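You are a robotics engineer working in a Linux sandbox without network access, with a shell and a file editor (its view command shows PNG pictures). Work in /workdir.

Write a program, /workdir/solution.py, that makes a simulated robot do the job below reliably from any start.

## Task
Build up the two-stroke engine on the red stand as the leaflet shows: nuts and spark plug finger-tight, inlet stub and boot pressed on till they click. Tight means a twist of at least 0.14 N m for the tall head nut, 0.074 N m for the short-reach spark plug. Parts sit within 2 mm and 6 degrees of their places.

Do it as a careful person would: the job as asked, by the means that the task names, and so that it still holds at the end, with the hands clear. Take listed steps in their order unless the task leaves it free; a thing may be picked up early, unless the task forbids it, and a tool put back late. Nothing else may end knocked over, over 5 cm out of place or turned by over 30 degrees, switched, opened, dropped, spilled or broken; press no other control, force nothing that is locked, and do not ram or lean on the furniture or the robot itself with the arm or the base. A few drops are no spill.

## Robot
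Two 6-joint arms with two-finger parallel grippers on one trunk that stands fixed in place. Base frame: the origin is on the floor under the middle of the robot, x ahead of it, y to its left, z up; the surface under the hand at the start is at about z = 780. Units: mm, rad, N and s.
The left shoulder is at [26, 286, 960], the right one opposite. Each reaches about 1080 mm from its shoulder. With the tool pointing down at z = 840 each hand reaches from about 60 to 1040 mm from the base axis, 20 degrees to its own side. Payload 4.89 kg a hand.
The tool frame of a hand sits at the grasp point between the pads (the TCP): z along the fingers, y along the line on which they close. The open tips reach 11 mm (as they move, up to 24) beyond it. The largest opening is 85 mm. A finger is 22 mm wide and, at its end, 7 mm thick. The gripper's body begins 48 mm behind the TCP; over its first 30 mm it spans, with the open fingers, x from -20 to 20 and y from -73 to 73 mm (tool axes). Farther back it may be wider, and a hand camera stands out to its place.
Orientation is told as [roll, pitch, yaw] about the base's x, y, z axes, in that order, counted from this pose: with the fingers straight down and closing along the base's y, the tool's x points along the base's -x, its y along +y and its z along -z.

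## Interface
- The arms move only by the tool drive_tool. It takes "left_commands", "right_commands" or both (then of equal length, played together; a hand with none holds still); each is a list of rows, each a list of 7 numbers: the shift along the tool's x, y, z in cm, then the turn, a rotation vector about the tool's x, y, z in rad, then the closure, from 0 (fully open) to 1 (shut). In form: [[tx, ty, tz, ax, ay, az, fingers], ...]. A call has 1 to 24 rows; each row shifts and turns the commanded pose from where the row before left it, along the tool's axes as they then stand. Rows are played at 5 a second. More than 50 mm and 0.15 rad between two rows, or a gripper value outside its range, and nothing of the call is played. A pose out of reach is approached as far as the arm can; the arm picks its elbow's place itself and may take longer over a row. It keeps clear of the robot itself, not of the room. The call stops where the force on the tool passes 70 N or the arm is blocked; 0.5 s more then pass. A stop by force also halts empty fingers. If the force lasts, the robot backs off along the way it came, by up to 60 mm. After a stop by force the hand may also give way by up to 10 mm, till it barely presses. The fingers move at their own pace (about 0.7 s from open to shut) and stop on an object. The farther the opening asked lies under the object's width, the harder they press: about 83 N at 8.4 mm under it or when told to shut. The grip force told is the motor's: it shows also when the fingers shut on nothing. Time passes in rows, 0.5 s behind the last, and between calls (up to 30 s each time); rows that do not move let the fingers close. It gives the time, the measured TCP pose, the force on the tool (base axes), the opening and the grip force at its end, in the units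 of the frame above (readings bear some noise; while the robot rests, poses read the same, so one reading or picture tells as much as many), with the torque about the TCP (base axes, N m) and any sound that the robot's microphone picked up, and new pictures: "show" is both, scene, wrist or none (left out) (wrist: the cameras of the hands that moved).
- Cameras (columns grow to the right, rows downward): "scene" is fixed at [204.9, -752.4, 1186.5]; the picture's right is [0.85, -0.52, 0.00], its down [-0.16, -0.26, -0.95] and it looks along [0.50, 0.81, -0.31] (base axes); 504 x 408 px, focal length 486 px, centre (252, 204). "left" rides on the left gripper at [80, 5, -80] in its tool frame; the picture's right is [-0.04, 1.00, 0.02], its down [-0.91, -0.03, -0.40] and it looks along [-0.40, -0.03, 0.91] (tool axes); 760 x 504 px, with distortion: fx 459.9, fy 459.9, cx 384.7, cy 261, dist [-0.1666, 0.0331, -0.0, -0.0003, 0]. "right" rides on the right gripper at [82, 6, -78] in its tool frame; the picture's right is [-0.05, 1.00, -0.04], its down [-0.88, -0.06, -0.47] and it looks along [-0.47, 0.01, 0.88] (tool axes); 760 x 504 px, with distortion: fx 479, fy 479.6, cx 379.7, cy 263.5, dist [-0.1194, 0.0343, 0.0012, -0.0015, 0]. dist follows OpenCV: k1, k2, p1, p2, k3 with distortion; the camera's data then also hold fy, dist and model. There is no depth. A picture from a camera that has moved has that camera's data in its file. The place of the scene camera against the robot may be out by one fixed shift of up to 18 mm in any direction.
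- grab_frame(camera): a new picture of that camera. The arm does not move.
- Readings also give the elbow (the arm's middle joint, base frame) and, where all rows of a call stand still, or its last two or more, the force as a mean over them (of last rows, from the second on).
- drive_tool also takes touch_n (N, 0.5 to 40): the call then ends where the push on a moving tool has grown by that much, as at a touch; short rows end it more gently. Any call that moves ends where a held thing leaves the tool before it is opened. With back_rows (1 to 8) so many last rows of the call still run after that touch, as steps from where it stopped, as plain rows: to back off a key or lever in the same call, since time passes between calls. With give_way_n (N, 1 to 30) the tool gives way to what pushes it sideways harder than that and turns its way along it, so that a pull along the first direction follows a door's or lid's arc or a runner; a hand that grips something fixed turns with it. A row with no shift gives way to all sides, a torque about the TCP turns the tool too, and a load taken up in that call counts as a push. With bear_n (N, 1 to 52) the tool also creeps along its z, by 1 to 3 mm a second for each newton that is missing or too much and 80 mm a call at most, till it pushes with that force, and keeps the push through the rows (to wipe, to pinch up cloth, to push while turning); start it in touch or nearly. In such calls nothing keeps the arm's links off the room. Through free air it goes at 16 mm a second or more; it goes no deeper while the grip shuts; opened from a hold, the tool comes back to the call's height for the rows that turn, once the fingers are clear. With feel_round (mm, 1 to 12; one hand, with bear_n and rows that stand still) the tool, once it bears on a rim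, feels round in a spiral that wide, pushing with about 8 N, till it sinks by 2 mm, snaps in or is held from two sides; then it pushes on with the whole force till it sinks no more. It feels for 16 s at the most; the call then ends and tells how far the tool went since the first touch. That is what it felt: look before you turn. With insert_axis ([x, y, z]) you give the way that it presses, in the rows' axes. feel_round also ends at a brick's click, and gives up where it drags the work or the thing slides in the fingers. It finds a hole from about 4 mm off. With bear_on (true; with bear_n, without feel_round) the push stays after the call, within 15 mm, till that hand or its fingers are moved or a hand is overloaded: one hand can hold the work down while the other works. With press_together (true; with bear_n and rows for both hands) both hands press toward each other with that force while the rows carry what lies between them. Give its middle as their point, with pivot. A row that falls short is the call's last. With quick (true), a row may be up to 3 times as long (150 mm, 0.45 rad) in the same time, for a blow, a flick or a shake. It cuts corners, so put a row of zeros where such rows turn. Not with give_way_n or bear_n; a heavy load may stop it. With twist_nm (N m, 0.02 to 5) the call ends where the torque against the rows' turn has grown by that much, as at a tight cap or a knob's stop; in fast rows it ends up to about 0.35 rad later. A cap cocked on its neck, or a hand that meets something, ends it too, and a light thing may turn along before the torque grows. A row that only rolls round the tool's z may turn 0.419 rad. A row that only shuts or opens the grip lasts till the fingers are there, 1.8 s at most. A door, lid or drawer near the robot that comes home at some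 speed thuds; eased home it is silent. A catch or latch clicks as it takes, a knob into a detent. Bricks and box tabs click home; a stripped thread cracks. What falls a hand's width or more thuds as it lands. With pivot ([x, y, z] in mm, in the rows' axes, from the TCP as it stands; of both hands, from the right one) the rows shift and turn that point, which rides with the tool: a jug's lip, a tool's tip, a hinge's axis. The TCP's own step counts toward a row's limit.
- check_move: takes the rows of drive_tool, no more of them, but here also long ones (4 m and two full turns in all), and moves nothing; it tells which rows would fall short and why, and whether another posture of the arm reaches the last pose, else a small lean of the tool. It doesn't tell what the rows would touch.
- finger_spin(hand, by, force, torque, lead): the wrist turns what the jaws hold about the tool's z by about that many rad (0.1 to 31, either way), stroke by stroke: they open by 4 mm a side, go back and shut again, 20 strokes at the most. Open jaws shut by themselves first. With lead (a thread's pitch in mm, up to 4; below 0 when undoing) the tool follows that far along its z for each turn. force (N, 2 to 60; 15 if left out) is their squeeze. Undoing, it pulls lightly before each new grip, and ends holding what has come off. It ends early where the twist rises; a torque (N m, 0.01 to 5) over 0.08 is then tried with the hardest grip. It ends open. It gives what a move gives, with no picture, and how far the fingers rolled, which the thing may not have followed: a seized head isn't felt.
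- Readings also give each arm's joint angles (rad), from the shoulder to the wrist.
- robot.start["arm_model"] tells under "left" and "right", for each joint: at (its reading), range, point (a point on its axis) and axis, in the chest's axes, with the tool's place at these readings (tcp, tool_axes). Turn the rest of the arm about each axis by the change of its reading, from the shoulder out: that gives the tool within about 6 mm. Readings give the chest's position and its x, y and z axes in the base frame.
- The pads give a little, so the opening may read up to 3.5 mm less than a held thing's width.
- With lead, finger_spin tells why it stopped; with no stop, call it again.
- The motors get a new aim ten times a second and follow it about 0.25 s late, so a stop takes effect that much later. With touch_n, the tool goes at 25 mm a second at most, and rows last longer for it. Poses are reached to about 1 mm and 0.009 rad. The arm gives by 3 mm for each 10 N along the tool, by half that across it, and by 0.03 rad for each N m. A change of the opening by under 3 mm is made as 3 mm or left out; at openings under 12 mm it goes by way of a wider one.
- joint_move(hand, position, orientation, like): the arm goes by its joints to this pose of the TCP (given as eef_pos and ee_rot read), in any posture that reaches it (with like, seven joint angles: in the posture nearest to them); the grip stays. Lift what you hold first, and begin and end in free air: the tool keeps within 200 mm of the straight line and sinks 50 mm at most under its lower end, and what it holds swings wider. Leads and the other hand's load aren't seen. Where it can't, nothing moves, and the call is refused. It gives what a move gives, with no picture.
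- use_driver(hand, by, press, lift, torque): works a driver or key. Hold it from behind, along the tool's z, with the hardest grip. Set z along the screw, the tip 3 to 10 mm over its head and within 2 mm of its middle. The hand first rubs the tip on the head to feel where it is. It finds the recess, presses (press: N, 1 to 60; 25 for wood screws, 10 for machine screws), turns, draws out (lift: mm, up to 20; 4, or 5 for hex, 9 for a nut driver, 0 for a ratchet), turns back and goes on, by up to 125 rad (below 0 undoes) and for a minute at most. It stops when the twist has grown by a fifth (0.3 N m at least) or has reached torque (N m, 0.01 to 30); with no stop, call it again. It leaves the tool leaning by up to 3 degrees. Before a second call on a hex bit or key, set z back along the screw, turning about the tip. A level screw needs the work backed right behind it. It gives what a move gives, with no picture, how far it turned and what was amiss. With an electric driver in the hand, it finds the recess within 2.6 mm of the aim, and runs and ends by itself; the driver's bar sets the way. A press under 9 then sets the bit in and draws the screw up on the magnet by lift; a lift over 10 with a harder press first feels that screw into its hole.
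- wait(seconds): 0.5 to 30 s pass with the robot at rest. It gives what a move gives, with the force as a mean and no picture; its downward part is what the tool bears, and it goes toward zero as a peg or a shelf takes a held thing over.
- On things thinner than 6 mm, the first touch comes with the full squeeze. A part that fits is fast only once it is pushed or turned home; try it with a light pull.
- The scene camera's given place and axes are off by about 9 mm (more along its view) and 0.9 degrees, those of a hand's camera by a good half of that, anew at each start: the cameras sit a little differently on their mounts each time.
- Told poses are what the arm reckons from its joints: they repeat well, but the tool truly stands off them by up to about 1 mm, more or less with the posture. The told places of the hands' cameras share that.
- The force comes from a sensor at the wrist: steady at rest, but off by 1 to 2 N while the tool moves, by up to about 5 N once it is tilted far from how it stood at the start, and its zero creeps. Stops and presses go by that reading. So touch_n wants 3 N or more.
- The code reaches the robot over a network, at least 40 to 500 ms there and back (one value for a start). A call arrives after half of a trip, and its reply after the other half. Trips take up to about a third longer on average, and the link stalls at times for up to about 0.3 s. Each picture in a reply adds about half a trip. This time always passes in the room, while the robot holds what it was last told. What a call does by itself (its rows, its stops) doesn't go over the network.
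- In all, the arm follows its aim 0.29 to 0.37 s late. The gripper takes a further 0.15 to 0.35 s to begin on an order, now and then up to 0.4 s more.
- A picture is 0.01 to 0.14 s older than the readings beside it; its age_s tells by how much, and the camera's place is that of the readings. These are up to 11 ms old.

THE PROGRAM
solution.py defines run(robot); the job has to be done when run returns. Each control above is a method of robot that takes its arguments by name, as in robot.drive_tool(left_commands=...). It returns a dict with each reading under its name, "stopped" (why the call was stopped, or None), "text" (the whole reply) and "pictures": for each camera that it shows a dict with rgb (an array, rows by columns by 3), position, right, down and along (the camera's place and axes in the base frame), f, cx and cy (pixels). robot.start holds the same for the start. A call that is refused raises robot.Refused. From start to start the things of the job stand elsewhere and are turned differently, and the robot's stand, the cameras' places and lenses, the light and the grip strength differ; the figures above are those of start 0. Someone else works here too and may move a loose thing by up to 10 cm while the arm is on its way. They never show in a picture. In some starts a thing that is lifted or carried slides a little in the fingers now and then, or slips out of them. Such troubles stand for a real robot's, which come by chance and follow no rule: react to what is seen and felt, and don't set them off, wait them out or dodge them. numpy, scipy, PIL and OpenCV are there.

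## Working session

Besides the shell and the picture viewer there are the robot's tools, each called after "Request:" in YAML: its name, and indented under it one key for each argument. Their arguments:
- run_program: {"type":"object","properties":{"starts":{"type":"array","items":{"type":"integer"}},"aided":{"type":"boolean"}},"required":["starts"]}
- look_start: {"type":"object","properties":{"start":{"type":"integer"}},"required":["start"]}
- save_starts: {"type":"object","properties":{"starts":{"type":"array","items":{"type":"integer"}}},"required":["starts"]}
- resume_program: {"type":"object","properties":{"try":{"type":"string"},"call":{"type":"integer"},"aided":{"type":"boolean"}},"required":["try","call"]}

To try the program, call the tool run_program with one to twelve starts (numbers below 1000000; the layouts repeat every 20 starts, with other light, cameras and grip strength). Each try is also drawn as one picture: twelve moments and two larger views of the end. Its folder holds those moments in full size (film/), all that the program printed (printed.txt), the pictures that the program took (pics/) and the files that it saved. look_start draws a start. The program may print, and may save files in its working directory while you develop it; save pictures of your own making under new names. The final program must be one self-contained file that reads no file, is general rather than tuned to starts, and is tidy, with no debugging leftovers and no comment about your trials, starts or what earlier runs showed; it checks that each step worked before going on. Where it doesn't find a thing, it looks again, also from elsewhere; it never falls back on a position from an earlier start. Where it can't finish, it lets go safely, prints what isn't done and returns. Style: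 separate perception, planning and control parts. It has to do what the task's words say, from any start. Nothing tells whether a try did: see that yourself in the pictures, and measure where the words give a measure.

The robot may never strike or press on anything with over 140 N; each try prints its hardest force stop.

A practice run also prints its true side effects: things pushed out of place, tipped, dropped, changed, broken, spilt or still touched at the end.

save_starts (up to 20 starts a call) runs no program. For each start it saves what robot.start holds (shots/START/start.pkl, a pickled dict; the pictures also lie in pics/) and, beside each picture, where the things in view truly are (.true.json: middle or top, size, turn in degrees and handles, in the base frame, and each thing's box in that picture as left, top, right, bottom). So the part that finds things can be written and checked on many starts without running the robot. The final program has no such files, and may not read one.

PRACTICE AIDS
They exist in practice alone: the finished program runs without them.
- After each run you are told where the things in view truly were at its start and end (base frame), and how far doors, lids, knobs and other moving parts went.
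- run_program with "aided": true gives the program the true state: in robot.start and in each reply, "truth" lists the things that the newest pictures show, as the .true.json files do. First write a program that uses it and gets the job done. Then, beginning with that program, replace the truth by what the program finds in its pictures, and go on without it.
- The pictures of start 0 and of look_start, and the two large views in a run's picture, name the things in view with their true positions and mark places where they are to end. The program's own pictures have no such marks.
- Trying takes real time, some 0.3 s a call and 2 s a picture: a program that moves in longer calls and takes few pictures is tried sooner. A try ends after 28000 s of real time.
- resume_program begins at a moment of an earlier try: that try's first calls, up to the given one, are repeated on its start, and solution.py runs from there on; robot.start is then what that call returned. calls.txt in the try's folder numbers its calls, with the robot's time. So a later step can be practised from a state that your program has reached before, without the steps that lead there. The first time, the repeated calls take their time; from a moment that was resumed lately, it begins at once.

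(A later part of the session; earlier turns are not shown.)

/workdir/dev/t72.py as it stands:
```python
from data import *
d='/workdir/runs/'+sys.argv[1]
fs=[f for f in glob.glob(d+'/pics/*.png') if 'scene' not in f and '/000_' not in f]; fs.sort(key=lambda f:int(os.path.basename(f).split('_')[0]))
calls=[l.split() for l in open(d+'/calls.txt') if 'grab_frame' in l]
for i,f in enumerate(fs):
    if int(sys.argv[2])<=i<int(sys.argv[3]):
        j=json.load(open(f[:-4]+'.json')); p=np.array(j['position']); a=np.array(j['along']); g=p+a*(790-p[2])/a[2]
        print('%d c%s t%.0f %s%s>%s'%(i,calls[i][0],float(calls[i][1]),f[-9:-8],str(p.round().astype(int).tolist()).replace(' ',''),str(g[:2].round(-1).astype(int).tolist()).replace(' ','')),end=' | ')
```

```bash
cd /workdir/dev && python3 t72.py 060_start347 0 20; echo; echo; python3 t72.py 060_start347 110 330; echo; cat ../runs/060_start347/printed.txt; cat ../src/f_room.py
```

```text
0 c3 t6 r[363,-34,1264]>[670,10] | 1 c5 t15 r[547,178,1131]>[770,10] | 2 c7 t19 r[424,-124,1076]>[900,250] | 3 c9 t24 r[742,-72,1132]>[640,180] | 4 c11 t27 r[601,-170,1095]>[740,260] | 5 c13 t30 r[562,-14,1140]>[760,140] | 6 c15 t38 r[608,-186,1213]>[680,-160] | 7 c17 t44 r[650,-250,1099]>[630,-130] | 8 c19 t48 r[474,-236,1060]>[680,-150] | 9 c21 t53 r[589,-98,1099]>[650,-200] | 10 c23 t56 r[495,-124,1076]>[670,-180] | 11 c30 t101 _[636,313,1240]>[700,330] | 12 c32 t105 _[641,268,1124]>[660,380] | 13 c34 t109 _[474,342,1086]>[690,330] | 14 c36 t113 _[619,411,1123]>[640,300] | 15 c38 t116 _[536,428,1102]>[670,310] | 16 c40 t120 _[688,232,1142]>[650,-20] | 17 c42 t124 _[443,188,1051]>[880,-20] | 18 c44 t128 _[580,-40,1142]>[740,160] | 19 c46 t132 _[452,40,1087]>[840,110] | 

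110 c717 t1415 r[697,-354,947]>[690,-360] | 111 c720 t1422 r[584,55,974]>[7120,3040] | 112 c778 t1542 r[604,109,1154]>[870,100] | 113 c780 t1546 r[682,12,1154]>[740,270] | 114 c783 t1555 r[584,-329,947]>[580,-330] | 115 c789 t1564 r[582,-329,949]>[580,-330] | 116 c792 t1571 r[561,26,988]>[7790,3480] | 117 c799 t1597 r[560,26,988]>[11080,5010] | 118 c821 t1647 r[576,83,1177]>[850,70] | 119 c823 t1652 r[653,-16,1175]>[710,260] | 120 c825 t1656 r[711,5,1105]>[650,120] | 121 c827 t1661 r[549,-18,1036]>[700,100] | 122 c829 t1665 r[609,137,1105]>[700,50] | 123 c831 t1668 r[526,85,1082]>[710,80] | 124 c833 t1703 r[652,-250,1098]>[630,-130] | 125 c835 t1708 r[474,-236,1061]>[680,-150] | 126 c837 t1712 r[590,-98,1099]>[650,-200] | 127 c839 t1715 r[496,-124,1077]>[670,-180] | 128 c841 t1741 r[684,-61,1082]>[620,80] | 129 c844 t1748 r[614,45,1081]>[720,-70] | 130 c846 t1753 r[584,-52,1070]>[750,60] | 131 c848 t1769 r[697,-59,1094]>[640,90] | 132 c851 t1776 r[618,58,1095]>[730,-60] | 133 c853 t1780 r[585,-50,1082]>[760,70] | 134 c855 t1797 r[710,6,1099]>[650,120] | 135 c857 t1801 r[538,-28,1061]>[710,110] | 136 c859 t1806 r[610,137,1099]>[700,50] | 137 c861 t1808 r[528,84,1077]>[720,80] | 138 c863 t1840 r[576,-289,1000]>[570,-210] | 139 c865 t1844 r[458,-273,973]>[600,-220] | 140 c867 t1848 r[541,-182,998]>[580,-260] | 141 c869 t1851 r[476,-199,984]>[590,-240] | 142 c871 t1870 r[703,-289,999]>[700,-210] | 143 c873 t1874 r[585,-265,972]>[730,-230] | 144 c875 t1879 r[676,-180,999]>[710,-260] | 145 c877 t1882 r[609,-192,984]>[720,-250] | 146 c879 t1904 r[713,-158,999]>[690,-80] | 147 c881 t1908 r[593,-154,972]>[730,-90] | 148 c883 t1912 r[666,-56,999]>[710,-120] | 149 c885 t1915 r[604,-78,984]>[730,-110] | 150 c888 t1940 r[683,-50,1093]>[620,90] | 151 c891 t1947 r[592,80,1093]>[700,-30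] | 152 c893 t1951 r[558,-43,1079]>[730,80] | 153 c895 t1970 r[588,-157,999]>[560,-80] | 154 c897 t1975 r[468,-164,973]>[590,-90] | 155 c899 t1979 r[532,-59,999]>[580,-120] | 156 c901 t1982 r[471,-87,983]>[600,-110] | 157 c903 t2004 r[488,-402,1100]>[480,-280] | 158 c905 t2008 r[315,-356,1061]>[530,-310] | 159 c907 t2012 r[647,-277,1064]>[530,-310] | 160 c909 t2016 r[452,-240,1099]>[500,-350] | 161 c911 t2036 r[682,51,1102]>[680,40] | 162 c914 t2046 r[706,-42,1100]>[640,100] | 163 c917 t2053 r[626,76,1100]>[740,-40] | 164 c919 t2057 r[594,-32,1088]>[770,90] | 165 c921 t2081 r[707,-43,1090]>[640,100] | 166 c924 t2089 r[626,76,1091]>[730,-40] | 167 c926 t2093 r[595,-34,1079]>[770,80] | 168 c928 t2110 r[652,-249,1099]>[630,-130] | 169 c930 t2115 r[475,-236,1060]>[680,-150] | 170 c932 t2119 r[589,-97,1099]>[650,-200] | 171 c934 t2122 r[495,-126,1077]>[670,-180] | 172 c936 t2149 r[710,6,1100]>[660,120] | 173 c938 t2153 r[538,-27,1062]>[710,110] | 174 c940 t2158 r[610,136,1099]>[700,50] | 175 c942 t2160 r[529,85,1077]>[710,80] | 176 c944 t2193 r[577,-289,1000]>[560,-210] | 177 c946 t2197 r[458,-272,973]>[600,-220] | 178 c948 t2201 r[541,-182,999]>[580,-260] | 179 c950 t2204 r[477,-199,984]>[590,-240] | 180 c952 t2222 r[703,-288,999]>[700,-210] | 181 c954 t2226 r[585,-265,973]>[730,-230] | 182 c956 t2230 r[676,-181,999]>[710,-260] | 183 c958 t2233 r[609,-192,984]>[720,-250] | 184 c960 t2255 r[713,-158,998]>[690,-80] | 185 c962 t2259 r[592,-154,973]>[730,-90] | 186 c964 t2263 r[667,-56,999]>[710,-120] | 187 c966 t2266 r[604,-78,983]>[730,-110] | 188 c968 t2290 r[588,-156,1000]>[560,-80] | 189 c970 t2294 r[468,-164,974]>[590,-90] | 190 c972 t2298 r[532,-59,999]>[580,-120] | 191 c974 t2301 r[471,-88,984]>[600,-110] | 192 c976 t2325 r[485,-401,1099]>[480,-280] | 193 c978 t2329 r[315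,-356,1060]>[530,-310] | 194 c980 t2332 r[646,-277,1063]>[530,-310] | 195 c982 t2337 r[454,-241,1100]>[500,-350] | 196 c985 t2356 r[778,-402,1100]>[790,-280] | 197 c987 t2360 r[612,-340,1061]>[830,-310] | 198 c989 t2365 r[760,-238,1099]>[790,-360] | 199 c991 t2368 r[663,-239,1076]>[820,-340] | 200 c993 t2386 r[795,-326,1108]>[1020,-300] | 201 c995 t2390 r[716,-142,1059]>[1050,-360] | 202 c997 t2393 r[754,-332,1182]>[1040,-300] | 203 c999 t2403 r[801,-308,1082]>[1010,-280] | 204 c1001 t2407 r[726,-144,1036]>[1030,-340] | 205 c1003 t2410 r[741,-316,1188]>[1030,-280] | 206 c1005 t2421 r[881,-296,921]>[980,-310] | 207 c1007 t2424 r[894,-314,966]>[1020,-300] | 208 c1009 t2427 r[887,-406,926]>[1030,-260] | 209 c1011 t2430 r[846,-320,1055]>[1040,-300] | 210 c1013 t2441 r[788,-326,1098]>[1030,-300] | 211 c1015 t2445 r[846,-214,1117]>[1020,-330] | 212 c1017 t2449 r[733,-333,1002]>[1040,-300] | 213 c1019 t2464 r[879,-474,1159]>[1200,-30] | 214 c1021 t2470 r[698,67,1202]>[1250,-200] | 215 c1023 t2480 r[795,-621,1160]>[1190,-240] | 216 c1025 t2486 r[715,-57,1204]>[1210,-410] | 217 c1027 t2500 r[945,-335,881]>[1250,-320] | 218 c1029 t2504 r[971,-426,942]>[1130,-270] | 219 c1031 t2508 r[956,-246,943]>[1140,-380] | 220 c1033 t2514 r[917,-479,1009]>[1150,-260] | 221 c1035 t2526 r[756,-354,1055]>[1150,-320] | 222 c1037 t2535 r[859,-474,1144]>[1170,-40] | 223 c1039 t2540 r[721,46,1143]>[1190,-180] | 224 c1041 t2551 r[652,-250,1099]>[630,-130] | 225 c1043 t2555 r[474,-235,1062]>[680,-150] | 226 c1045 t2560 r[589,-98,1099]>[650,-200] | 227 c1047 t2563 r[496,-124,1077]>[670,-180] | 228 c1049 t2591 r[709,7,1100]>[650,120] | 229 c1051 t2595 r[537,-28,1061]>[710,110] | 230 c1053 t2600 r[610,137,1099]>[700,50] | 231 c1055 t2602 r[528,85,1077]>[710,80] | 232 c1057 t2633 r[578,-290,998]>[570,-210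] | 233 c1059 t2637 r[458,-272,973]>[600,-220] | 234 c1061 t2641 r[542,-183,999]>[580,-260] | 235 c1063 t2644 r[476,-197,984]>[590,-240] | 236 c1065 t2665 r[704,-290,999]>[700,-210] | 237 c1067 t2669 r[584,-265,972]>[730,-230] | 238 c1069 t2673 r[676,-181,1000]>[710,-260] | 239 c1071 t2676 r[609,-192,983]>[720,-250] | 240 c1073 t2699 r[713,-159,1000]>[690,-80] | 241 c1075 t2703 r[593,-154,972]>[730,-90] | 242 c1077 t2707 r[666,-57,1000]>[710,-130] | 243 c1079 t2710 r[604,-78,983]>[730,-110] | 244 c1082 t2734 r[679,-60,1102]>[610,90] | 245 c1085 t2741 r[587,70,1102]>[700,-50] | 246 c1087 t2745 r[563,-45,1068]>[730,70] | 247 c1089 t2762 r[588,-157,998]>[560,-80] | 248 c1091 t2766 r[467,-163,973]>[590,-90] | 249 c1093 t2770 r[532,-60,999]>[590,-120] | 250 c1095 t2773 r[470,-87,984]>[600,-110] | 251 c1097 t2794 r[486,-402,1099]>[480,-280] | 252 c1099 t2798 r[315,-356,1059]>[530,-310] | 253 c1101 t2802 r[646,-278,1064]>[530,-310] | 254 c1103 t2806 r[452,-240,1100]>[500,-350] | 255 c1106 t2828 r[779,-402,1099]>[790,-280] | 256 c1108 t2832 r[612,-340,1061]>[830,-320] | 257 c1110 t2836 r[759,-237,1098]>[790,-360] | 258 c1112 t2839 r[664,-240,1077]>[820,-340] | 259 c1114 t2858 r[800,-319,1147]>[1060,-300] | 260 c1116 t2860 r[780,-323,1182]>[1060,-290] | 261 c1118 t2864 r[707,-603,1156]>[1090,-200] | 262 c1120 t2877 r[815,-307,1112]>[1050,-280] | 263 c1122 t2881 r[733,-123,1062]>[1070,-340] | 264 c1124 t2885 r[774,-312,1187]>[1060,-280] | 265 c1126 t2897 r[884,-296,911]>[1010,-300] | 266 c1128 t2899 r[898,-311,989]>[1040,-300] | 267 c1130 t2902 r[903,-401,929]>[1040,-250] | 268 c1132 t2906 r[860,-316,1057]>[1050,-290] | 269 c1134 t2916 r[804,-322,1098]>[1050,-300] | 270 c1136 t2919 r[749,-329,1001]>[1060,-290] | 271 c1138 t2933 r[892,-464,1166]>[1210,-10] | 272 c1140 t2938 r[708,77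,1208]>[1270,-190] | 273 c1142 t2949 r[849,-476,1151]>[1160,-30] | 274 c1144 t2954 r[709,45,1152]>[1190,-190] | 275 c1146 t2966 r[651,-250,1099]>[630,-130] | 276 c1148 t2970 r[475,-235,1061]>[680,-150] | 277 c1150 t2974 r[590,-97,1099]>[650,-200] | 278 c1152 t2977 r[496,-125,1077]>[670,-180] | 279 c1154 t3003 r[671,-52,1089]>[610,90] | 280 c1157 t3011 r[599,53,1089]>[710,-60] | 281 c1159 t3015 r[572,-44,1078]>[740,70] | 282 c1161 t3032 r[710,6,1099]>[650,120] | 283 c1163 t3037 r[537,-28,1060]>[710,110] | 284 c1165 t3041 r[611,137,1099]>[700,50] | 285 c1167 t3044 r[528,85,1076]>[720,80] | 286 c1169 t3080 r[577,-289,998]>[570,-210] | 287 c1171 t3084 r[458,-272,974]>[600,-220] | 288 c1173 t3088 r[541,-183,999]>[580,-260] | 289 c1175 t3091 r[476,-198,984]>[590,-240] | 290 c1177 t3110 r[704,-289,999]>[700,-210] | 291 c1179 t3114 r[584,-265,972]>[730,-230] | 292 c1181 t3118 r[674,-180,998]>[710,-260] | 293 c1183 t3121 r[610,-192,984]>[720,-250] | 294 c1185 t3144 r[714,-158,999]>[690,-80] | 295 c1187 t3148 r[591,-154,972]>[730,-90] | 296 c1189 t3153 r[667,-57,1000]>[710,-130] | 297 c1191 t3156 r[603,-79,984]>[730,-110] | 298 c1193 t3181 r[589,-157,998]>[560,-80] | 299 c1195 t3185 r[467,-164,973]>[590,-90] | 300 c1197 t3189 r[532,-59,999]>[580,-120] | 301 c1199 t3192 r[472,-88,984]>[600,-110] | 302 c1201 t3213 r[485,-401,1099]>[480,-280] | 303 c1203 t3217 r[316,-356,1061]>[530,-310] | 304 c1205 t3220 r[646,-276,1062]>[530,-310] | 305 c1207 t3225 r[452,-241,1100]>[500,-350] | 306 c1210 t3247 r[778,-402,1098]>[790,-280] | 307 c1212 t3251 r[612,-340,1061]>[830,-310] | 308 c1214 t3256 r[760,-238,1099]>[790,-360] | 309 c1216 t3258 r[662,-240,1076]>[820,-340] | 310 c1218 t3279 r[808,-321,1109]>[1040,-300] | 311 c1220 t3284 r[727,-136,1057]>[1060,-350] | 312 c1222 t3287 r[766,-325,1183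]>[1050,-300] | 313 c1224 t3299 r[787,-279,1059]>[1070,-560] | 314 c1226 t3303 r[786,-472,1183]>[1070,-500] | 315 c1228 t3307 r[660,-733,1158]>[1110,-420] | 316 c1230 t3321 r[810,-98,1099]>[770,20] | 317 c1232 t3325 r[631,-100,1061]>[820,0] | 318 c1234 t3329 r[734,47,1099]>[810,-50] | 319 c1236 t3332 r[642,13,1076]>[830,-30] | 320 c1238 t3361 r[710,23,1140]>[630,190] | 321 c1241 t3368 r[632,125,1140]>[770,0] | 322 c1243 t3372 r[610,26,1129]>[800,180] | 323 c1245 t3393 r[702,2,1148]>[620,170] | 324 c1248 t3401 r[626,102,1147]>[760,-20] | 325 c1250 t3405 r[602,6,1136]>[800,150] | 326 c1252 t3429 r[882,-313,906]>[1010,-300] | 327 c1254 t3432 r[899,-312,987]>[1040,-300] | 328 c1256 t3435 r[904,-402,928]>[1050,-260] | 329 c1258 t3438 r[860,-316,1056]>[1050,-300] | 
reed block: on
inlet stub: on
dowel: on
dowel: on
base gasket: on
barrel: on
head gasket: on
head: on
washer: on
washer: on
washer: on
washer: on
  the nut has moved
nut: on
nut: on
nut: on
nut: on
  the spark plug is not on its thread
  the spark plug has moved
  the spark plug is gone from its place
  the spark plug is gone from its place
  the spark plug is gone from its place
  the spark plug is gone from its place
  the hand does not get to its place
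  the fingers don't get down to the spark plug
  the fingers cannot get at the spark plug
  the spark plug slipped out
spark plug: on
boot: on
# =====================================================================================
# Planning: room for the hand
# =====================================================================================

CAMERA = (81.0, 5.0, -79.0)     # roughly, in the tool's frame


class Relief:
    """The heights of all that stands on the bench, on a square grid round a centre."""

    def __init__(self, table_z, bodies, centre, cell, known=None, cells=1200):
        self.table_z, self.cell, self.origin = table_z, cell, centre[:2] - cell * cells / 2
        heights = np.full((cells, cells), table_z, np.float32)
        for corners in sorted((pose(c) for shape, pose in bodies for c in shape.corners), key=lambda c: c[:, 2].max()):
            self._fill(heights, corners, corners[:, 2].max())
        if known is not None:
            # Away from the ground that has been looked over, tall things may stand.
            away = cv2.distanceTransform(self._fill(np.ones((cells, cells), np.uint8), known, 0), cv2.DIST_L2, 3)
            heights = np.maximum(heights, np.float32(table_z) + np.clip(2 * (away * cell - 90), 0, 300))
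        self._grown = {0: heights}

    def _fill(self, image, points, value):
        outline = np.round((points[:, :2] - self.origin) / self.cell * 16).astype(np.int32)
        return cv2.fillConvexPoly(image, cv2.convexHull(outline), float(value), shift=4)

    def heights(self, points, margin=0):
        """The height under each point, with every outline grown (or shrunk) by the margin."""
        if margin not in self._grown:
            size = 2 * round(abs(margin) / self.cell) + 1
            form = cv2.MORPH_ELLIPSE if size < 60 else cv2.MORPH_RECT
            reshape = cv2.dilate if margin > 0 else cv2.erode
            self._grown[margin] = reshape(self._grown[0], cv2.getStructuringElement(form, (size, size)))
        heights = self._grown[margin]
        columns, rows = np.clip(np.round((points[:, :2] - self.origin) / self.cell), 0, len(heights) - 1).astype(int).T
        return heights[rows, columns]

    def rise(self, points, margin=0):
        """How far the points would have to be raised to be clear."""
        return float(np.max(self.heights(points, margin) - points[:, 2]))


def box_points(low, high, spacing):
    points = np.array(list(product(*(np.linspace(a, b, int((b - a) / spacing) + 2) for a, b in zip(low, high)))))
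    return points[(np.isclose(points, low) | np.isclose(points, high)).any(1)]


@lru_cache(maxsize=None)
def hand_points(width):
    """Points on the gripper and its camera, in the tool's frame."""
    finger = np.vstack([box_points((-half, near, back), (half, far, tip), spacing)
                        for (half, near, far, back, tip), spacing in zip(finger_boxes(width), (2, 2.5, 4, 4))])
    bevel = np.abs(finger[:, 0]) + finger[:, 2] > tip_reach(width) + 9.4
    link = np.linspace((width / 2 + 31, tip_reach(width) - 47), (62 + 7 * width / OPEN, -61 - 27 * width / OPEN), 14)
    finger = np.vstack([finger[~bevel], [(x, y, z) for x in range(-14, 15, 4) for y, z in link]])
    body = [np.c_[disc(78, sides=60), np.full(60, z)] for z in range(-80, -200, -8)]
    return np.vstack([finger, finger * [1, -1, 1], *body, box_points((40, -22, -120), (66, 22, -92), 4),
                      box_points((64, -24, -115), (108, 28, -66), 4)])


def arm_points(linkage, pose, width):
    return np.vstack([pose(hand_points(round(width))), linkage.knuckles(pose)])


def route(linkage, relief, start, goal, width, carried):
    """Poses that lead up, across and down to the goal, well over all that stands in between."""
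    level = 18 + max(pose.p[2] + relief.rise(np.vstack([arm_points(linkage, pose, width), pose(carried)]), 16)
                     for pose in [start, *linkage.between(start, goal, 15.0)])
    return [pose.shifted(UP * max(0.0, level - pose.p[2])) for pose in (start, goal)] + [goal]


def viewpoints(linkage, relief, camera, target, distance, angles, covers):
    """Free tool poses from which the camera sees the target past the covers, one for each yaw and lean that can be had."""
    outward = heading(target - linkage.base)
    for yaw, lean in angles:
        R = tool_axes(outward + yaw, lean)
        for factor in (1.0, 1.12, 1.25, 1.4):
            pose = Pose(target - R @ camera(unit([0, -0.12, 1]) * distance * factor), R)
            if linkage.reaches(pose) and relief.rise(arm_points(linkage, pose, OPEN), 16) < -10:
                if not covered(target[None], pose(camera.p), covers)[0]:
                    yield pose
                break
```

```bash
cd /workdir && cat src/b_camera.py | sed -n 1,155p; grep -n "PLUG" src/*.py
```

```text
# =====================================================================================
# Perception: cameras
# =====================================================================================

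class Mount:
    """How a hand camera truly sits, relative to the place that the robot tells for it."""

    def __init__(self):
        self.error = Pose(np.zeros(3))
        self.rise = 0.0         # what has to be added to all heights that this hand's arm tells


class View:
    """One picture with its camera model."""

    def __init__(self, picture, mount):
        self.rgb = np.ascontiguousarray(picture["rgb"], np.uint8)
        self.mount = mount
        axes = np.array([picture["right"], picture["down"], picture["along"]], float).T
        self.told = Pose(np.array(picture["position"], float), Rotation.from_matrix(axes).as_matrix())
        self.focal = np.array([picture["f"], picture.get("fy", picture["f"])], float)
        self.centre = np.array([picture["cx"], picture["cy"]], float)
        self.dist = np.array(picture.get("dist", np.zeros(5)), float)
        self.free = np.ones(self.rgb.shape[:2], np.uint8)
        self._grains = {}

    @property
    def pose(self):
        return (self.told @ self.mount.error).shifted(UP * self.mount.rise)

    @cached_property
    def tones(self):
        """Brightness and two colour contrasts, relative to the brightness round about."""
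        r, g, b = np.moveaxis(cv2.GaussianBlur(self.rgb.astype(np.float32), (0, 0), 0.7), 2, 0)
        grey = (r + g + b) / 3
        return np.dstack([grey, r - g, (r + g) / 2 - b]) / (cv2.blur(grey, (41, 41)) + 20)[..., None]

    @cached_property
    def edges(self):
        """Thin edges, as the cosine and sine of twice their normal's angle, times how clear they are."""
        dx, dy = (cv2.Sobel(self.tones, cv2.CV_32F, *order, scale=0.125) for order in ((1, 0), (0, 1)))
        doubled = np.sum((dx + 1j * dy) ** 2, 2)
        power, angle = np.abs(doubled), np.angle(doubled) / 2
        pixels = np.dstack(np.meshgrid(np.arange(dx.shape[1]), np.arange(dx.shape[0])))
        normal = np.dstack([np.cos(angle), np.sin(angle)])
        crest = (power >= sample(power, pixels + normal)) & (power > sample(power, pixels - normal))
        doubled *= crest * self.free / (power + 0.05 ** 2)
        return np.dstack([doubled.real, doubled.imag])

    def grain(self, blur):
        """The edges, smeared over so many pixels."""
        if blur not in self._grains:
            smeared = cv2.GaussianBlur(self.edges, (0, 0), blur) * (2.5 * blur)
            self._grains = {blur: smeared / np.maximum(norm(smeared), 1)[..., None]}
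        return self._grains[blur]

    def project(self, points):
        pose = self.pose
        q = (np.asarray(points, float) - pose.p) @ pose.R
        depth = np.maximum(q[..., 2], 1.0)
        x, y = q[..., 0] / depth, q[..., 1] / depth
        k1, k2, p1, p2, k3 = self.dist
        r2 = np.minimum(x * x + y * y, 2.0)
        radial = 1 + r2 * (k1 + r2 * (k2 + r2 * k3))
        u = x * radial + 2 * p1 * x * y + p2 * (r2 + 2 * x * x)
        v = y * radial + p1 * (r2 + 2 * y * y) + 2 * p2 * x * y
        return np.stack([u, v], -1) * self.focal + self.centre

    def camera_rays(self, pixels):
        seen = (np.asarray(pixels, float).reshape(-1, 1, 2) - self.centre) / self.focal
        flat = cv2.undistortPointsIter(seen, np.eye(3), self.dist, None, None, (cv2.TERM_CRITERIA_COUNT, 30, 0))
        return unit(np.c_[flat[:, 0], np.ones(len(flat))])

    def on_level(self, pixels, z):
        """Where the rays through these pixels meet the level plane at height z."""
        pose = self.pose
        rays = self.camera_rays(pixels) @ pose.R.T
        return pose.p + rays * ((z - pose.p[2]) / rays[:, 2:])

    def sees(self, pixels):
        """Which pixels lie inside the picture and are not covered by the hand."""
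        return sample(self.free, pixels, cv2.INTER_NEAREST, cv2.BORDER_CONSTANT) > 0


def sample(image, pixels, how=cv2.INTER_LINEAR, border=cv2.BORDER_REPLICATE):
    count = pixels.size // 2
    padded = np.zeros((count // 256 + 1, 256, 2), np.float32)
    padded.reshape(-1, 2)[:count] = pixels.reshape(-1, 2)
    values = cv2.remap(image, padded, None, how, borderMode=border)
    return values.reshape(-1, *image.shape[2:])[:count].reshape(pixels.shape[:-1] + image.shape[2:])


def feature_tracks(views):
    """Points seen in several views, as arrays of (track number, view number, ray in the camera)."""
    sift = cv2.SIFT_create(1500, contrastThreshold=0.012)
    rays, descriptors = [], []
    for view in views:
        grey = cv2.cvtColor(view.rgb, cv2.COLOR_RGB2GRAY)
        keys, described = sift.detectAndCompute(grey, cv2.erode(view.free, np.ones((15, 15))))
        small = [i for i, key in enumerate(keys) if key.size < 14]
        rays.append(view.camera_rays(np.array([keys[i].pt for i in small]) - 0.25))
        descriptors.append(described[small])
    first = np.cumsum([0] + [len(r) for r in rays])
    links = []
    for a in range(len(views)):
        for b in range(a):
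            matches = cv2.BFMatcher().knnMatch(descriptors[a], descriptors[b], k=2)
            pairs = np.array([(m.queryIdx, m.trainIdx) for m, n in matches if m.distance < 0.75 * n.distance], int)
            pairs = pairs.reshape(-1, 2)
            one, two = views[a].pose, views[b].pose
            across = unit(np.cross(rays[a][pairs[:, 0]] @ one.R.T, rays[b][pairs[:, 1]] @ two.R.T))
            links.append(pairs[np.abs(across @ (one.p - two.p)) < 30] + first[[a, b]])
    links = np.vstack(links)
    graph = coo_matrix((np.ones(len(links)), links.T), shape=(first[-1], first[-1]))
    track = connected_components(graph, directed=False)[1]
    owner = np.repeat(np.arange(len(views)), np.diff(first))
    counts = np.zeros((track.max() + 1, len(views)), int)
    np.add.at(counts, (track, owner), 1)
    keep = ((counts.max(1) == 1) & (counts.sum(1) > 1))[track]
    return track[keep], owner[keep], np.vstack(rays)[keep]


def triangulate(track, origins, rays):
    across = np.eye(3) - rays[:, :, None] * rays[:, None, :]
    lhs = np.tile(np.eye(3) * 1e-9, (track.max() + 1, 1, 1))
    rhs = np.zeros((track.max() + 1, 3, 1))
    np.add.at(lhs, track, across)
    np.add.at(rhs, track, across @ origins[:, :, None])
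    return np.linalg.solve(lhs, rhs)[track, :, 0]


def calibrate(views):
    """Sets the views' mount so that their rays meet. Returns the points seen and their spread in pixels."""
    track, owner, rays = feature_tracks(views)
    places = np.array([view.told.p for view in views])
    axes = np.array([view.told.R for view in views])

    def misses(x, use):
        origins = (places + axes @ x[:3])[owner[use]]
        world = np.einsum("nij,nj->ni", (axes @ turn(x[3:] / 500))[owner[use]], rays[use])
        points = triangulate(track[use], origins, world)
        return (unit(points - origins) - world) * views[0].focal[0], points

    x = np.zeros(6)
    every = np.ones(len(track), bool)
    for limit, softness in ((25, 2.0), (4, 0.7), (1.8, 0.4)):
        miss, points = misses(x, every)
        wrong = (norm(miss) > limit) | (np.abs(points[:, 2] - 860) > 160)
        use = ~np.isin(track, track[wrong])
        x = least_squares(lambda x: np.r_[misses(x, use)[0].ravel(), x / 50], x, loss="soft_l1", f_scale=softness).x
    views[0].mount.error = Pose(x[:3], turn(x[3:] / 500))
    miss, points = misses(x, use)
    return points, np.median(norm(miss))


src/c_shapes.py:270:PLUG = Kind("spark plug", plug_shape(), GREY, 4, 0.38, 0, (0, 90), twists=(30,), waist=30.5)
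src/f_steps.py:33:    Step(PLUG, (0, 0, 161.3), 10.3, rests=7.4, on=HEAD, pitch=1.25, torque=0.16),
src/f_steps.py:34:    Step(BOOT, (0, 0, 197.4), 24.9, rests=1.5, on=PLUG, clicks=True),
src/f_steps.py:87:    PLUG: grips(12.4, [0], [46], [6]) + grips(12.4, [1.07, 0.85, 1.25], [42, 47], [4, 1.5])
src/f_steps.py:97:SQUEEZE = {STUB: 4.5, BOOT: 5, HEAD_GASKET: 3, BARREL: 4.5, HEAD: 4.5, REED: 7, DOWEL: 8, WASHER: 7, NUT: 8, PLUG: 8}
src/h_looks.py:10:SMALL_PARTS = (REED, STUB, DOWEL, WASHER, NUT, PLUG, BOOT)
src/i_hands.py:7:SPIN_GRIPS = {NUT: (13.0, 9.0), PLUG: (12.4, 41.0)}   # width, and height of the fingertips over the part's foot
```

```bash
cd /workdir && md5sum solution.py dev/solution_060.py && diff -r src /tmp/src_059 && echo same
```

```text
8d6f7a3414227af5d1f596be4f72121b  solution.py
8d6f7a3414227af5d1f596be4f72121b  dev/solution_060.py
same
```

Request:
save_starts:
  starts: [0]

```text
shots/0: start.pkl, pics/000_scene.true.json, pics/000_right.true.json, pics/000_left.true.json
```

```bash
cd /workdir && sed -n 1,147p src/g_arm.py; sed -n 1,60p src/f_steps.py; grep -n "def mask_hand" -A16 src/*.py
```

```text
# =====================================================================================
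# Control: one arm
# =====================================================================================

class Setback(Exception):
    """Something did not go as planned; it may be tried again."""


class Arm:
    def __init__(self, robot, side):
        self.robot, self.side = robot, side
        self.mount = Mount()
        self.linkage = Linkage(robot.start["arm_model"][side], robot.start["chest position"])
        self.reply = robot.start
        self.asked_width = min(self.width, OPEN)
        self.clicked = False        # whether a click has been heard
        self.emptied = False        # whether a held thing has left the fingers
        view = View(robot.start["pictures"][side], self.mount)
        self.camera, self.focal = self.pose.inverse() @ view.pose, view.focal[0]

    def reading(self, name):
        return np.array(self.reply[f"{self.side}_{name}"], float)

    @property
    def pose(self):
        R = Rotation.from_euler("xyz", self.reading("ee_rot")).as_matrix() @ FINGERS_DOWN
        return Pose(self.reading("eef_pos") + UP * self.mount.rise, R)

    @property
    def width(self):
        return float(self.reading("width"))

    @property
    def squeeze(self):
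        return float(self.reading("finger_force"))

    @property
    def closure(self):
        return 1 - self.asked_width / OPEN

    def rows(self, start, goal, step=45.0, angle=0.14):
        """Rows that carry the tool along a straight line."""
        spin, shift = turn_vector(start.R.T @ goal.R), goal.p - start.p
        count = int(np.ceil(max(norm(shift) / step, norm(spin) / angle, 1)))
        return [[*((start.R @ turn(spin * k / count)).T @ shift / count / 10), *(spin / count), self.closure]
                for k in range(count)]

    def steps(self, shifts):
        """Rows that shift the tool by so much each, in the base's axes."""
        return [[*(shift @ self.pose.R / 10), 0, 0, 0, self.closure] for shift in shifts]

    def still(self, count):
        return self.steps(np.zeros((count, 3)))

    def drive(self, rows, **options):
        """Plays the rows. Returns why they were stopped, or None."""
        for first in range(0, len(rows), 24):
            commands = np.array(rows[first:first + 24], float).tolist()
            self.reply = self.robot.drive_tool(**{f"{self.side}_commands": commands}, **options)
            self.clicked |= bool(re.search(r"heard:.*(snap|click)", self.reply["text"]))
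            stopped = self.reply["stopped"]
            if stopped and "left the tool" in stopped:
                self.reply = self.robot.wait(seconds=1.5)   # rubber that gives in the grip only seems to have left
                self.emptied |= self.squeeze < 6
            if stopped:
                return stopped

    def move(self, goal, step=45.0, **options):
        return self.drive(self.rows(self.pose, goal, step), **options)

    def rise(self, by, step=25.0, **options):
        return self.move(self.pose.shifted(UP * by), step, **options)

    def settle(self, goal):
        """Goes to a pose close by, as exactly as the arm can."""
        for _ in range(4):
            self.move(goal, 15.0)
            miss = goal.p - self.pose.p
            if norm(miss[:2]) < 0.35 and abs(miss[2]) < 1:
                return
        if norm(miss) > 2.5:
            raise Setback("the hand does not get to its place")

    def swing(self, goals, step=45.0):
        """Moves through free air, turning the hand the way that its last joint allows. Returns why it was stopped."""
        rows, at = [], self.pose
        for goal in goals:
            if norm(goal.p - at.p) + 100 * norm(turn_vector(goal.R.T @ at.R)) > 1 or goal is goals[-1]:
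                for pose in self.linkage.between(at, goal, step):
                    rows += self.rows(at, pose, 49.0, 0.148)
                    at = pose
                rows += self.still(1)
        return self.drive(rows)

    def jiggle(self, radius):
        """Circles twice on the level."""
        ring = [turn_z(angle)[:, 0] * radius for angle in np.arange(16) * np.pi / 4]
        self.drive(self.steps(np.diff(ring, axis=0, prepend=0, append=0)))

    def press(self, force, shifts=(), **options):
        """Bears straight down with this force, and keeps it up through these steps."""
        self.drive(self.still(5) + self.steps(shifts), bear_n=force, insert_axis=(-UP @ self.pose.R).tolist(), **options)

    def ease(self):
        """Takes most of a downward push off the tool, without lifting it."""
        push = self.reading("force")[2]
        if push > 9:
            self.rise(0.2 * push)

    def roll(self, angle, lead=0.0, step=0.41, **options):
        """Turns about the tool's own axis, advancing by `lead` for each turn."""
        count = int(np.ceil(abs(angle) / step + 1e-6))
        row = [0, 0, lead * angle / (2 * np.pi) / count / 10, 0, 0, angle / count, self.closure]
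        return self.drive([row] * count, **options)

    def grip(self, width):
        self.asked_width = float(np.clip(width, 0, OPEN))
        self.drive(self.still(1))

    def grip_lightly(self, width, least, most):
        """Closes on a thing a little further each time, till the pads bear on it with about so many newtons."""
        asked, limit = width + 0.6, 1.3 * most
        for _ in range(40):
            self.grip(asked)
            if least < self.squeeze < most:
                return
            if self.squeeze > least:    # the fingers move in steps, which may be too coarse for so narrow a range
                asked, least, most = asked + 0.25, max(0.75, 0.87 * least), min(limit, 1.1 * most)
            else:
                asked -= 0.2
            if asked < width - 3:
                break
            self.grip(asked + 5)
        raise Setback("the fingers get no light hold")

    def tighten(self, pitch, torque):
        """Turns what is between the fingers till it resists with this torque. Returns whether it did."""
        self.reply = self.robot.finger_spin(hand=self.side, by=4.0, force=25, torque=torque, lead=pitch)
        self.asked_width = min(self.width, OPEN)
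        return "torque asked" in (self.reply["stopped"] or "")

    def picture(self):
        view = View(self.robot.grab_frame(camera=self.side)["pictures"][self.side], self.mount)
        mask_hand(view, self.pose, self.width)
        return view


# =====================================================================================
# Planning: the leaflet's steps, and how to take each part to its seat
# =====================================================================================

@dataclass(eq=False)
class Step:
    """One part to be put on. Heights are those of the part's foot over its seat."""
    kind: Kind
    seat: tuple                 # in the engine's frame
    meets: float                # height at which it meets the stud, spigot or hole that guides it
    rests: float = 0.0          # height at which it stays till it is pressed or turned home
    may_fall: float = 0.0       # how far it may slide down by itself, where the fingers can't follow
    proud: float = 1.7          # height from which on it is pressed down again
    slack: float = 3.0          # height at which it may still seem to stand after that
    pushed: float = 0.0         # force with which it is pushed onto its seat before the fingers let go
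    on: Kind = CRANKCASE        # the part that centres it
    pitch: float = 0.0          # of its thread
    torque: float = 0.0         # N m; well over the least that counts as tight
    clicks: bool = False
    snug: bool = False          # whether it has to be taken again by its top and pushed the last of the way


STEPS = [
    Step(REED, (INLET[0], 0, 55), 25, may_fall=16, pushed=8),
    Step(STUB, (INLET[0], 0, 84), 11, rests=1.3, on=REED, clicks=True),
    *[Step(DOWEL, (x, y, 87), 103, may_fall=90, proud=1.1, snug=True) for x, y in STUDS[:2]],
    Step(BASE_GASKET, (0, 0, 92), 98, may_fall=40, slack=10),
    Step(BARREL, (0, 0, 80.2), 96.8, pushed=15),
    Step(HEAD_GASKET, (0, 0, 159.2), 30.8, may_fall=12),
    Step(HEAD, (0, 0, 160.4), 29.6),
    *[Step(WASHER, (x, y, 178.4), 11.6, may_fall=9.0) for x, y in STUDS],
    *[Step(NUT, (x, y, 180), 10, rests=5.4, pitch=1.0, torque=0.26) for x, y in STUDS],
    Step(PLUG, (0, 0, 161.3), 10.3, rests=7.4, on=HEAD, pitch=1.25, torque=0.16),
    Step(BOOT, (0, 0, 197.4), 24.9, rests=1.5, on=PLUG, clicks=True),
]


@dataclass(frozen=True)
class Grip:
    """A way to hold a part, told by a spot on its axis (or in its wall) that comes between the pads."""
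    width: float
    angle: float                # between the fingers and the axis; the camera is on the low side if above 0
    height: float               # of the spot over the part's foot
    past: float                 # how far the tips go past the spot
    aside: float                # how far the spot lies toward the camera
    cost: float
    sides: int = 24             # from how many sides round the axis it can be taken
    wall: float = 0.0           # the spot's distance from the axis
    endwise: bool = False       # whether the pads press on the part's two ends
    phase: float = 0.0          # where round the axis the first of its sides is
    scraping: bool = False      # whether the tips' corners scrape a flat thing off the ground; that is a weak hold


def grips(width, angles, heights, pasts, asides=(0,), cost=0.0, wall=0.0, **rest):
    """Every mix of these choices, with the camera on either side. Later choices cost more."""
    found = []
    for choice in product(*map(enumerate, (angles, heights, pasts, asides))):
        ranks, (angle, height, past, aside) = zip(*choice)
        for sign in (1, -1):
            extra = 0.5 * sum(ranks) + 0.3 * (sign * angle < 0)
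src/c_shapes.py:312:def mask_hand(view, tool, width):
src/c_shapes.py-313-    """Marks the part of the picture that the fingers cover."""
src/c_shapes.py-314-    for half, near, far, back, tip in finger_boxes(width)[:3]:
src/c_shapes.py-315-        corners = np.array([(x, y, z) for x in (-half, half) for y in (near, far) for z in (back, tip)])
src/c_shapes.py-316-        for side in (1, -1):
src/c_shapes.py-317-            pixels = view.project(tool(corners * [1, side, 1]))
src/c_shapes.py-318-            cv2.fillConvexPoly(view.free, cv2.convexHull(pixels.round().astype(np.int32)), 0)
src/c_shapes.py-319-    view.free = cv2.erode(view.free, np.ones((7, 7)))
src/c_shapes.py-320-
src/c_shapes.py-321-
```

Request:
save_starts:
  starts: [347]

```text
shots/347: start.pkl, pics/000_scene.true.json, pics/000_right.true.json, pics/000_left.true.json
```

```bash
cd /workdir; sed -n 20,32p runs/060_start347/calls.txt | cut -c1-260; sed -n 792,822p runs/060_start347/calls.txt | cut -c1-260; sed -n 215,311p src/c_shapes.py
```

```text
20 52.4 s drive_tool
21 52.6 s grab_frame
22 55.4 s drive_tool
23 55.5 s grab_frame
24 87.8 s drive_tool
25 88.8 s drive_tool
26 90.8 s drive_tool
27 92.4 s drive_tool
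28 97.1 s drive_tool
29 100.6 s drive_tool
30 100.7 s grab_frame
31 104.5 s drive_tool
32 104.6 s grab_frame
792 1571.0 s grab_frame
793 1572.9 s drive_tool
794 1574.6 s drive_tool
795 1576.5 s drive_tool
796 1593.5 s drive_tool
797 1594.7 s drive_tool
798 1596.8 s drive_tool
799 1596.9 s grab_frame
800 1598.8 s drive_tool
801 1599.8 s drive_tool
802 1600.8 s drive_tool
803 1601.8 s drive_tool
804 1603.6 s drive_tool
805 1605.4 s drive_tool
806 1618.7 s drive_tool
807 1619.9 s drive_tool
808 1621.3 s drive_tool
809 1622.5 s drive_tool
810 1628.2 s drive_tool
811 1629.7 s drive_tool
812 1630.7 s drive_tool
813 1633.0 s drive_tool
814 1634.0 s drive_tool
815 1635.0 s drive_tool
816 1636.5 s drive_tool
817 1637.9 s drive_tool
818 1639.3 s drive_tool
819 1645.1 s drive_tool
820 1647.1 s drive_tool
821 1647.3 s grab_frame
822 1651.4 s drive_tool
        shape.solid(disc(diameter, x, y), BOARD_Z, top, "top")
    for side in (-1, 1):
        shape.solid(slab(NEST_WALL, 39.5, 0, side * 16.5, 0), 0, 26.5, "top", NEST)
        shape.solid(slab(26.5, NEST_WALL, 0, 0, side * 19), 0, NEST_DEPTH, "top", NEST)
    return shape


def rack_shape():
    """The board for the large parts. The origin is under the base gasket, and x points away from the head gasket."""
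    return Shape(3.0, 120).solid(slab(260, 283, 0, -70, 76.5), 0, BOARD_Z, "top")


@dataclass(eq=False)
class Kind:
    """What the things of one sort look like, and how they may be found."""
    name: str
    shape: Shape
    tint: tuple                 # redness and yellowness
    step: float                 # how finely it has to be searched for
    sure: float                 # score from which it counts as found
    folds: int = 0              # into how many like sectors it parts round its axis; 0 if it is round
    tilts: tuple = (0,)         # degrees from upright at which it can rest
    sides: tuple = (0, 0)       # for each of these, degrees round its axis to the side that is then down
    perches: tuple = (0,)       # heights over the ground at which it rests
    twists: tuple = ()          # degrees round its axis that leave it looking nearly the same
    waist: float = 0.0          # height about which it looks nearly the same end for end; 0 if there is none

    @cached_property
    def height(self):
        return self.shape.skin[:, 2].max()

    @cached_property
    def radius(self):
        return norm(self.shape.skin[:, :2]).max()

    @property
    def middle(self):
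        return UP * self.height / 2


GREY, BRASS, WOOD = (0.02, 0.06), (0.2, 0.62), (0.2, 0.42)
CRANKCASE = Kind("crankcase", crankcase_shape(), GREY, 9, 0.5, 1)
TRAY = Kind("tray", tray_shape(), WOOD, 9, 0.45, 2, twists=(180,))
RACK = Kind("rack", rack_shape(), WOOD, 9, 0.45, 1)
TRESTLE = Kind("trestle", Shape(3.0).solid(slab(26, 84), 0, 24, ""), WOOD, 9, 0.45, 2)    # under each gasket
REED = Kind("reed block", reed_shape(), GREY, 5, 0.5, 2, (0, 54, 72, 130, 138, 180), (0, 0, 90, 0, 90, 0),
            twists=(90,), waist=27)
STUB = Kind("inlet stub", stub_shape(), (0.07, 0.13), 4, 0.5, 0, (0, 90), waist=16)
DOWEL = Kind("dowel", tube_shape(9.7, 6.4, 14, 1.2), BRASS, 2.5, 0.48, 0, (0, 90))
BASE_GASKET = Kind("base gasket", plate_shape(76, 10, 1.2, 10.6, 49), (-0.38, 0.11), 6, 0.55, 4, perches=(5, 24))
BARREL = Kind("barrel", barrel_shape(), GREY, 6, 0.5, 1, (0, 90, 180), (0, 0, 0), (0, 9), (90, 180, 270))
HEAD_GASKET = Kind("head gasket", plate_shape(76, 10, 1.2, 7, 41.5), (0.55, 0.62), 6, 0.55, 4, perches=(5, 24))
HEAD = Kind("head", head_shape(), GREY, 5, 0.42, 2, (0, 180), perches=(5, 20), twists=(90,))
WASHER = Kind("washer", washer_shape(), GREY, 3, 0.55, perches=(0, 9))
NUT = Kind("nut", nut_shape(), BRASS, 3, 0.375, 0, (0, 91.5), twists=(30,), waist=9.8)
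PLUG = Kind("spark plug", plug_shape(), GREY, 4, 0.38, 0, (0, 90), twists=(30,), waist=30.5)
BOOT = Kind("boot", boot_shape(), (1.45, 0.55), 4, 0.42, 0, (0, 90), waist=22)
LEAFLET_ROOM = Shape(50.0).solid(slab(500, 400, 0, 250, 0), 0, 340, "")     # it stands somewhere behind the engine
GASKETS, CASTINGS = (BASE_GASKET, HEAD_GASKET), (BARREL, HEAD)
REVERSIBLE = (DOWEL, WASHER, *GASKETS)
PERCHES = {WASHER: (TRAY, [FLAT_PEG, *WASHER_POSTS]), **{kind: (kind, [(0, 0, 24)]) for kind in GASKETS}}


@dataclass(eq=False)
class Thing:
    kind: Kind
    pose: Pose
    score: float = 0.0          # how well the pictures bear it out

    @property
    def middle(self):
        return self.pose(self.kind.middle)

    @property
    def skin(self):
        return self.pose(self.kind.shape.skin)

    @property
    def sureness(self):
        return self.score / self.kind.sure


OPEN = 85.0


def tip_reach(width):
    """How far the fingertips stand out beyond the TCP at this opening."""
    return np.interp(width, [0, 8, 15, 30, 50, 70, 85], [23.8, 24.2, 24.2, 23.4, 20.7, 16.2, 10.6])


def finger_boxes(width):
    """The finger on the tool's +y side, as boxes of (half width, y from, y to, z from, z to)."""
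    face, tip = width / 2, tip_reach(width)
    return [(11, face, face + 7.5, tip - 38, tip), (8, face + 7, face + 14, tip - 38, tip - 4),
            (14, face + 3, face + 31, tip - 62, tip - 38), (20, 0, face + 31, -78, -48)]
```

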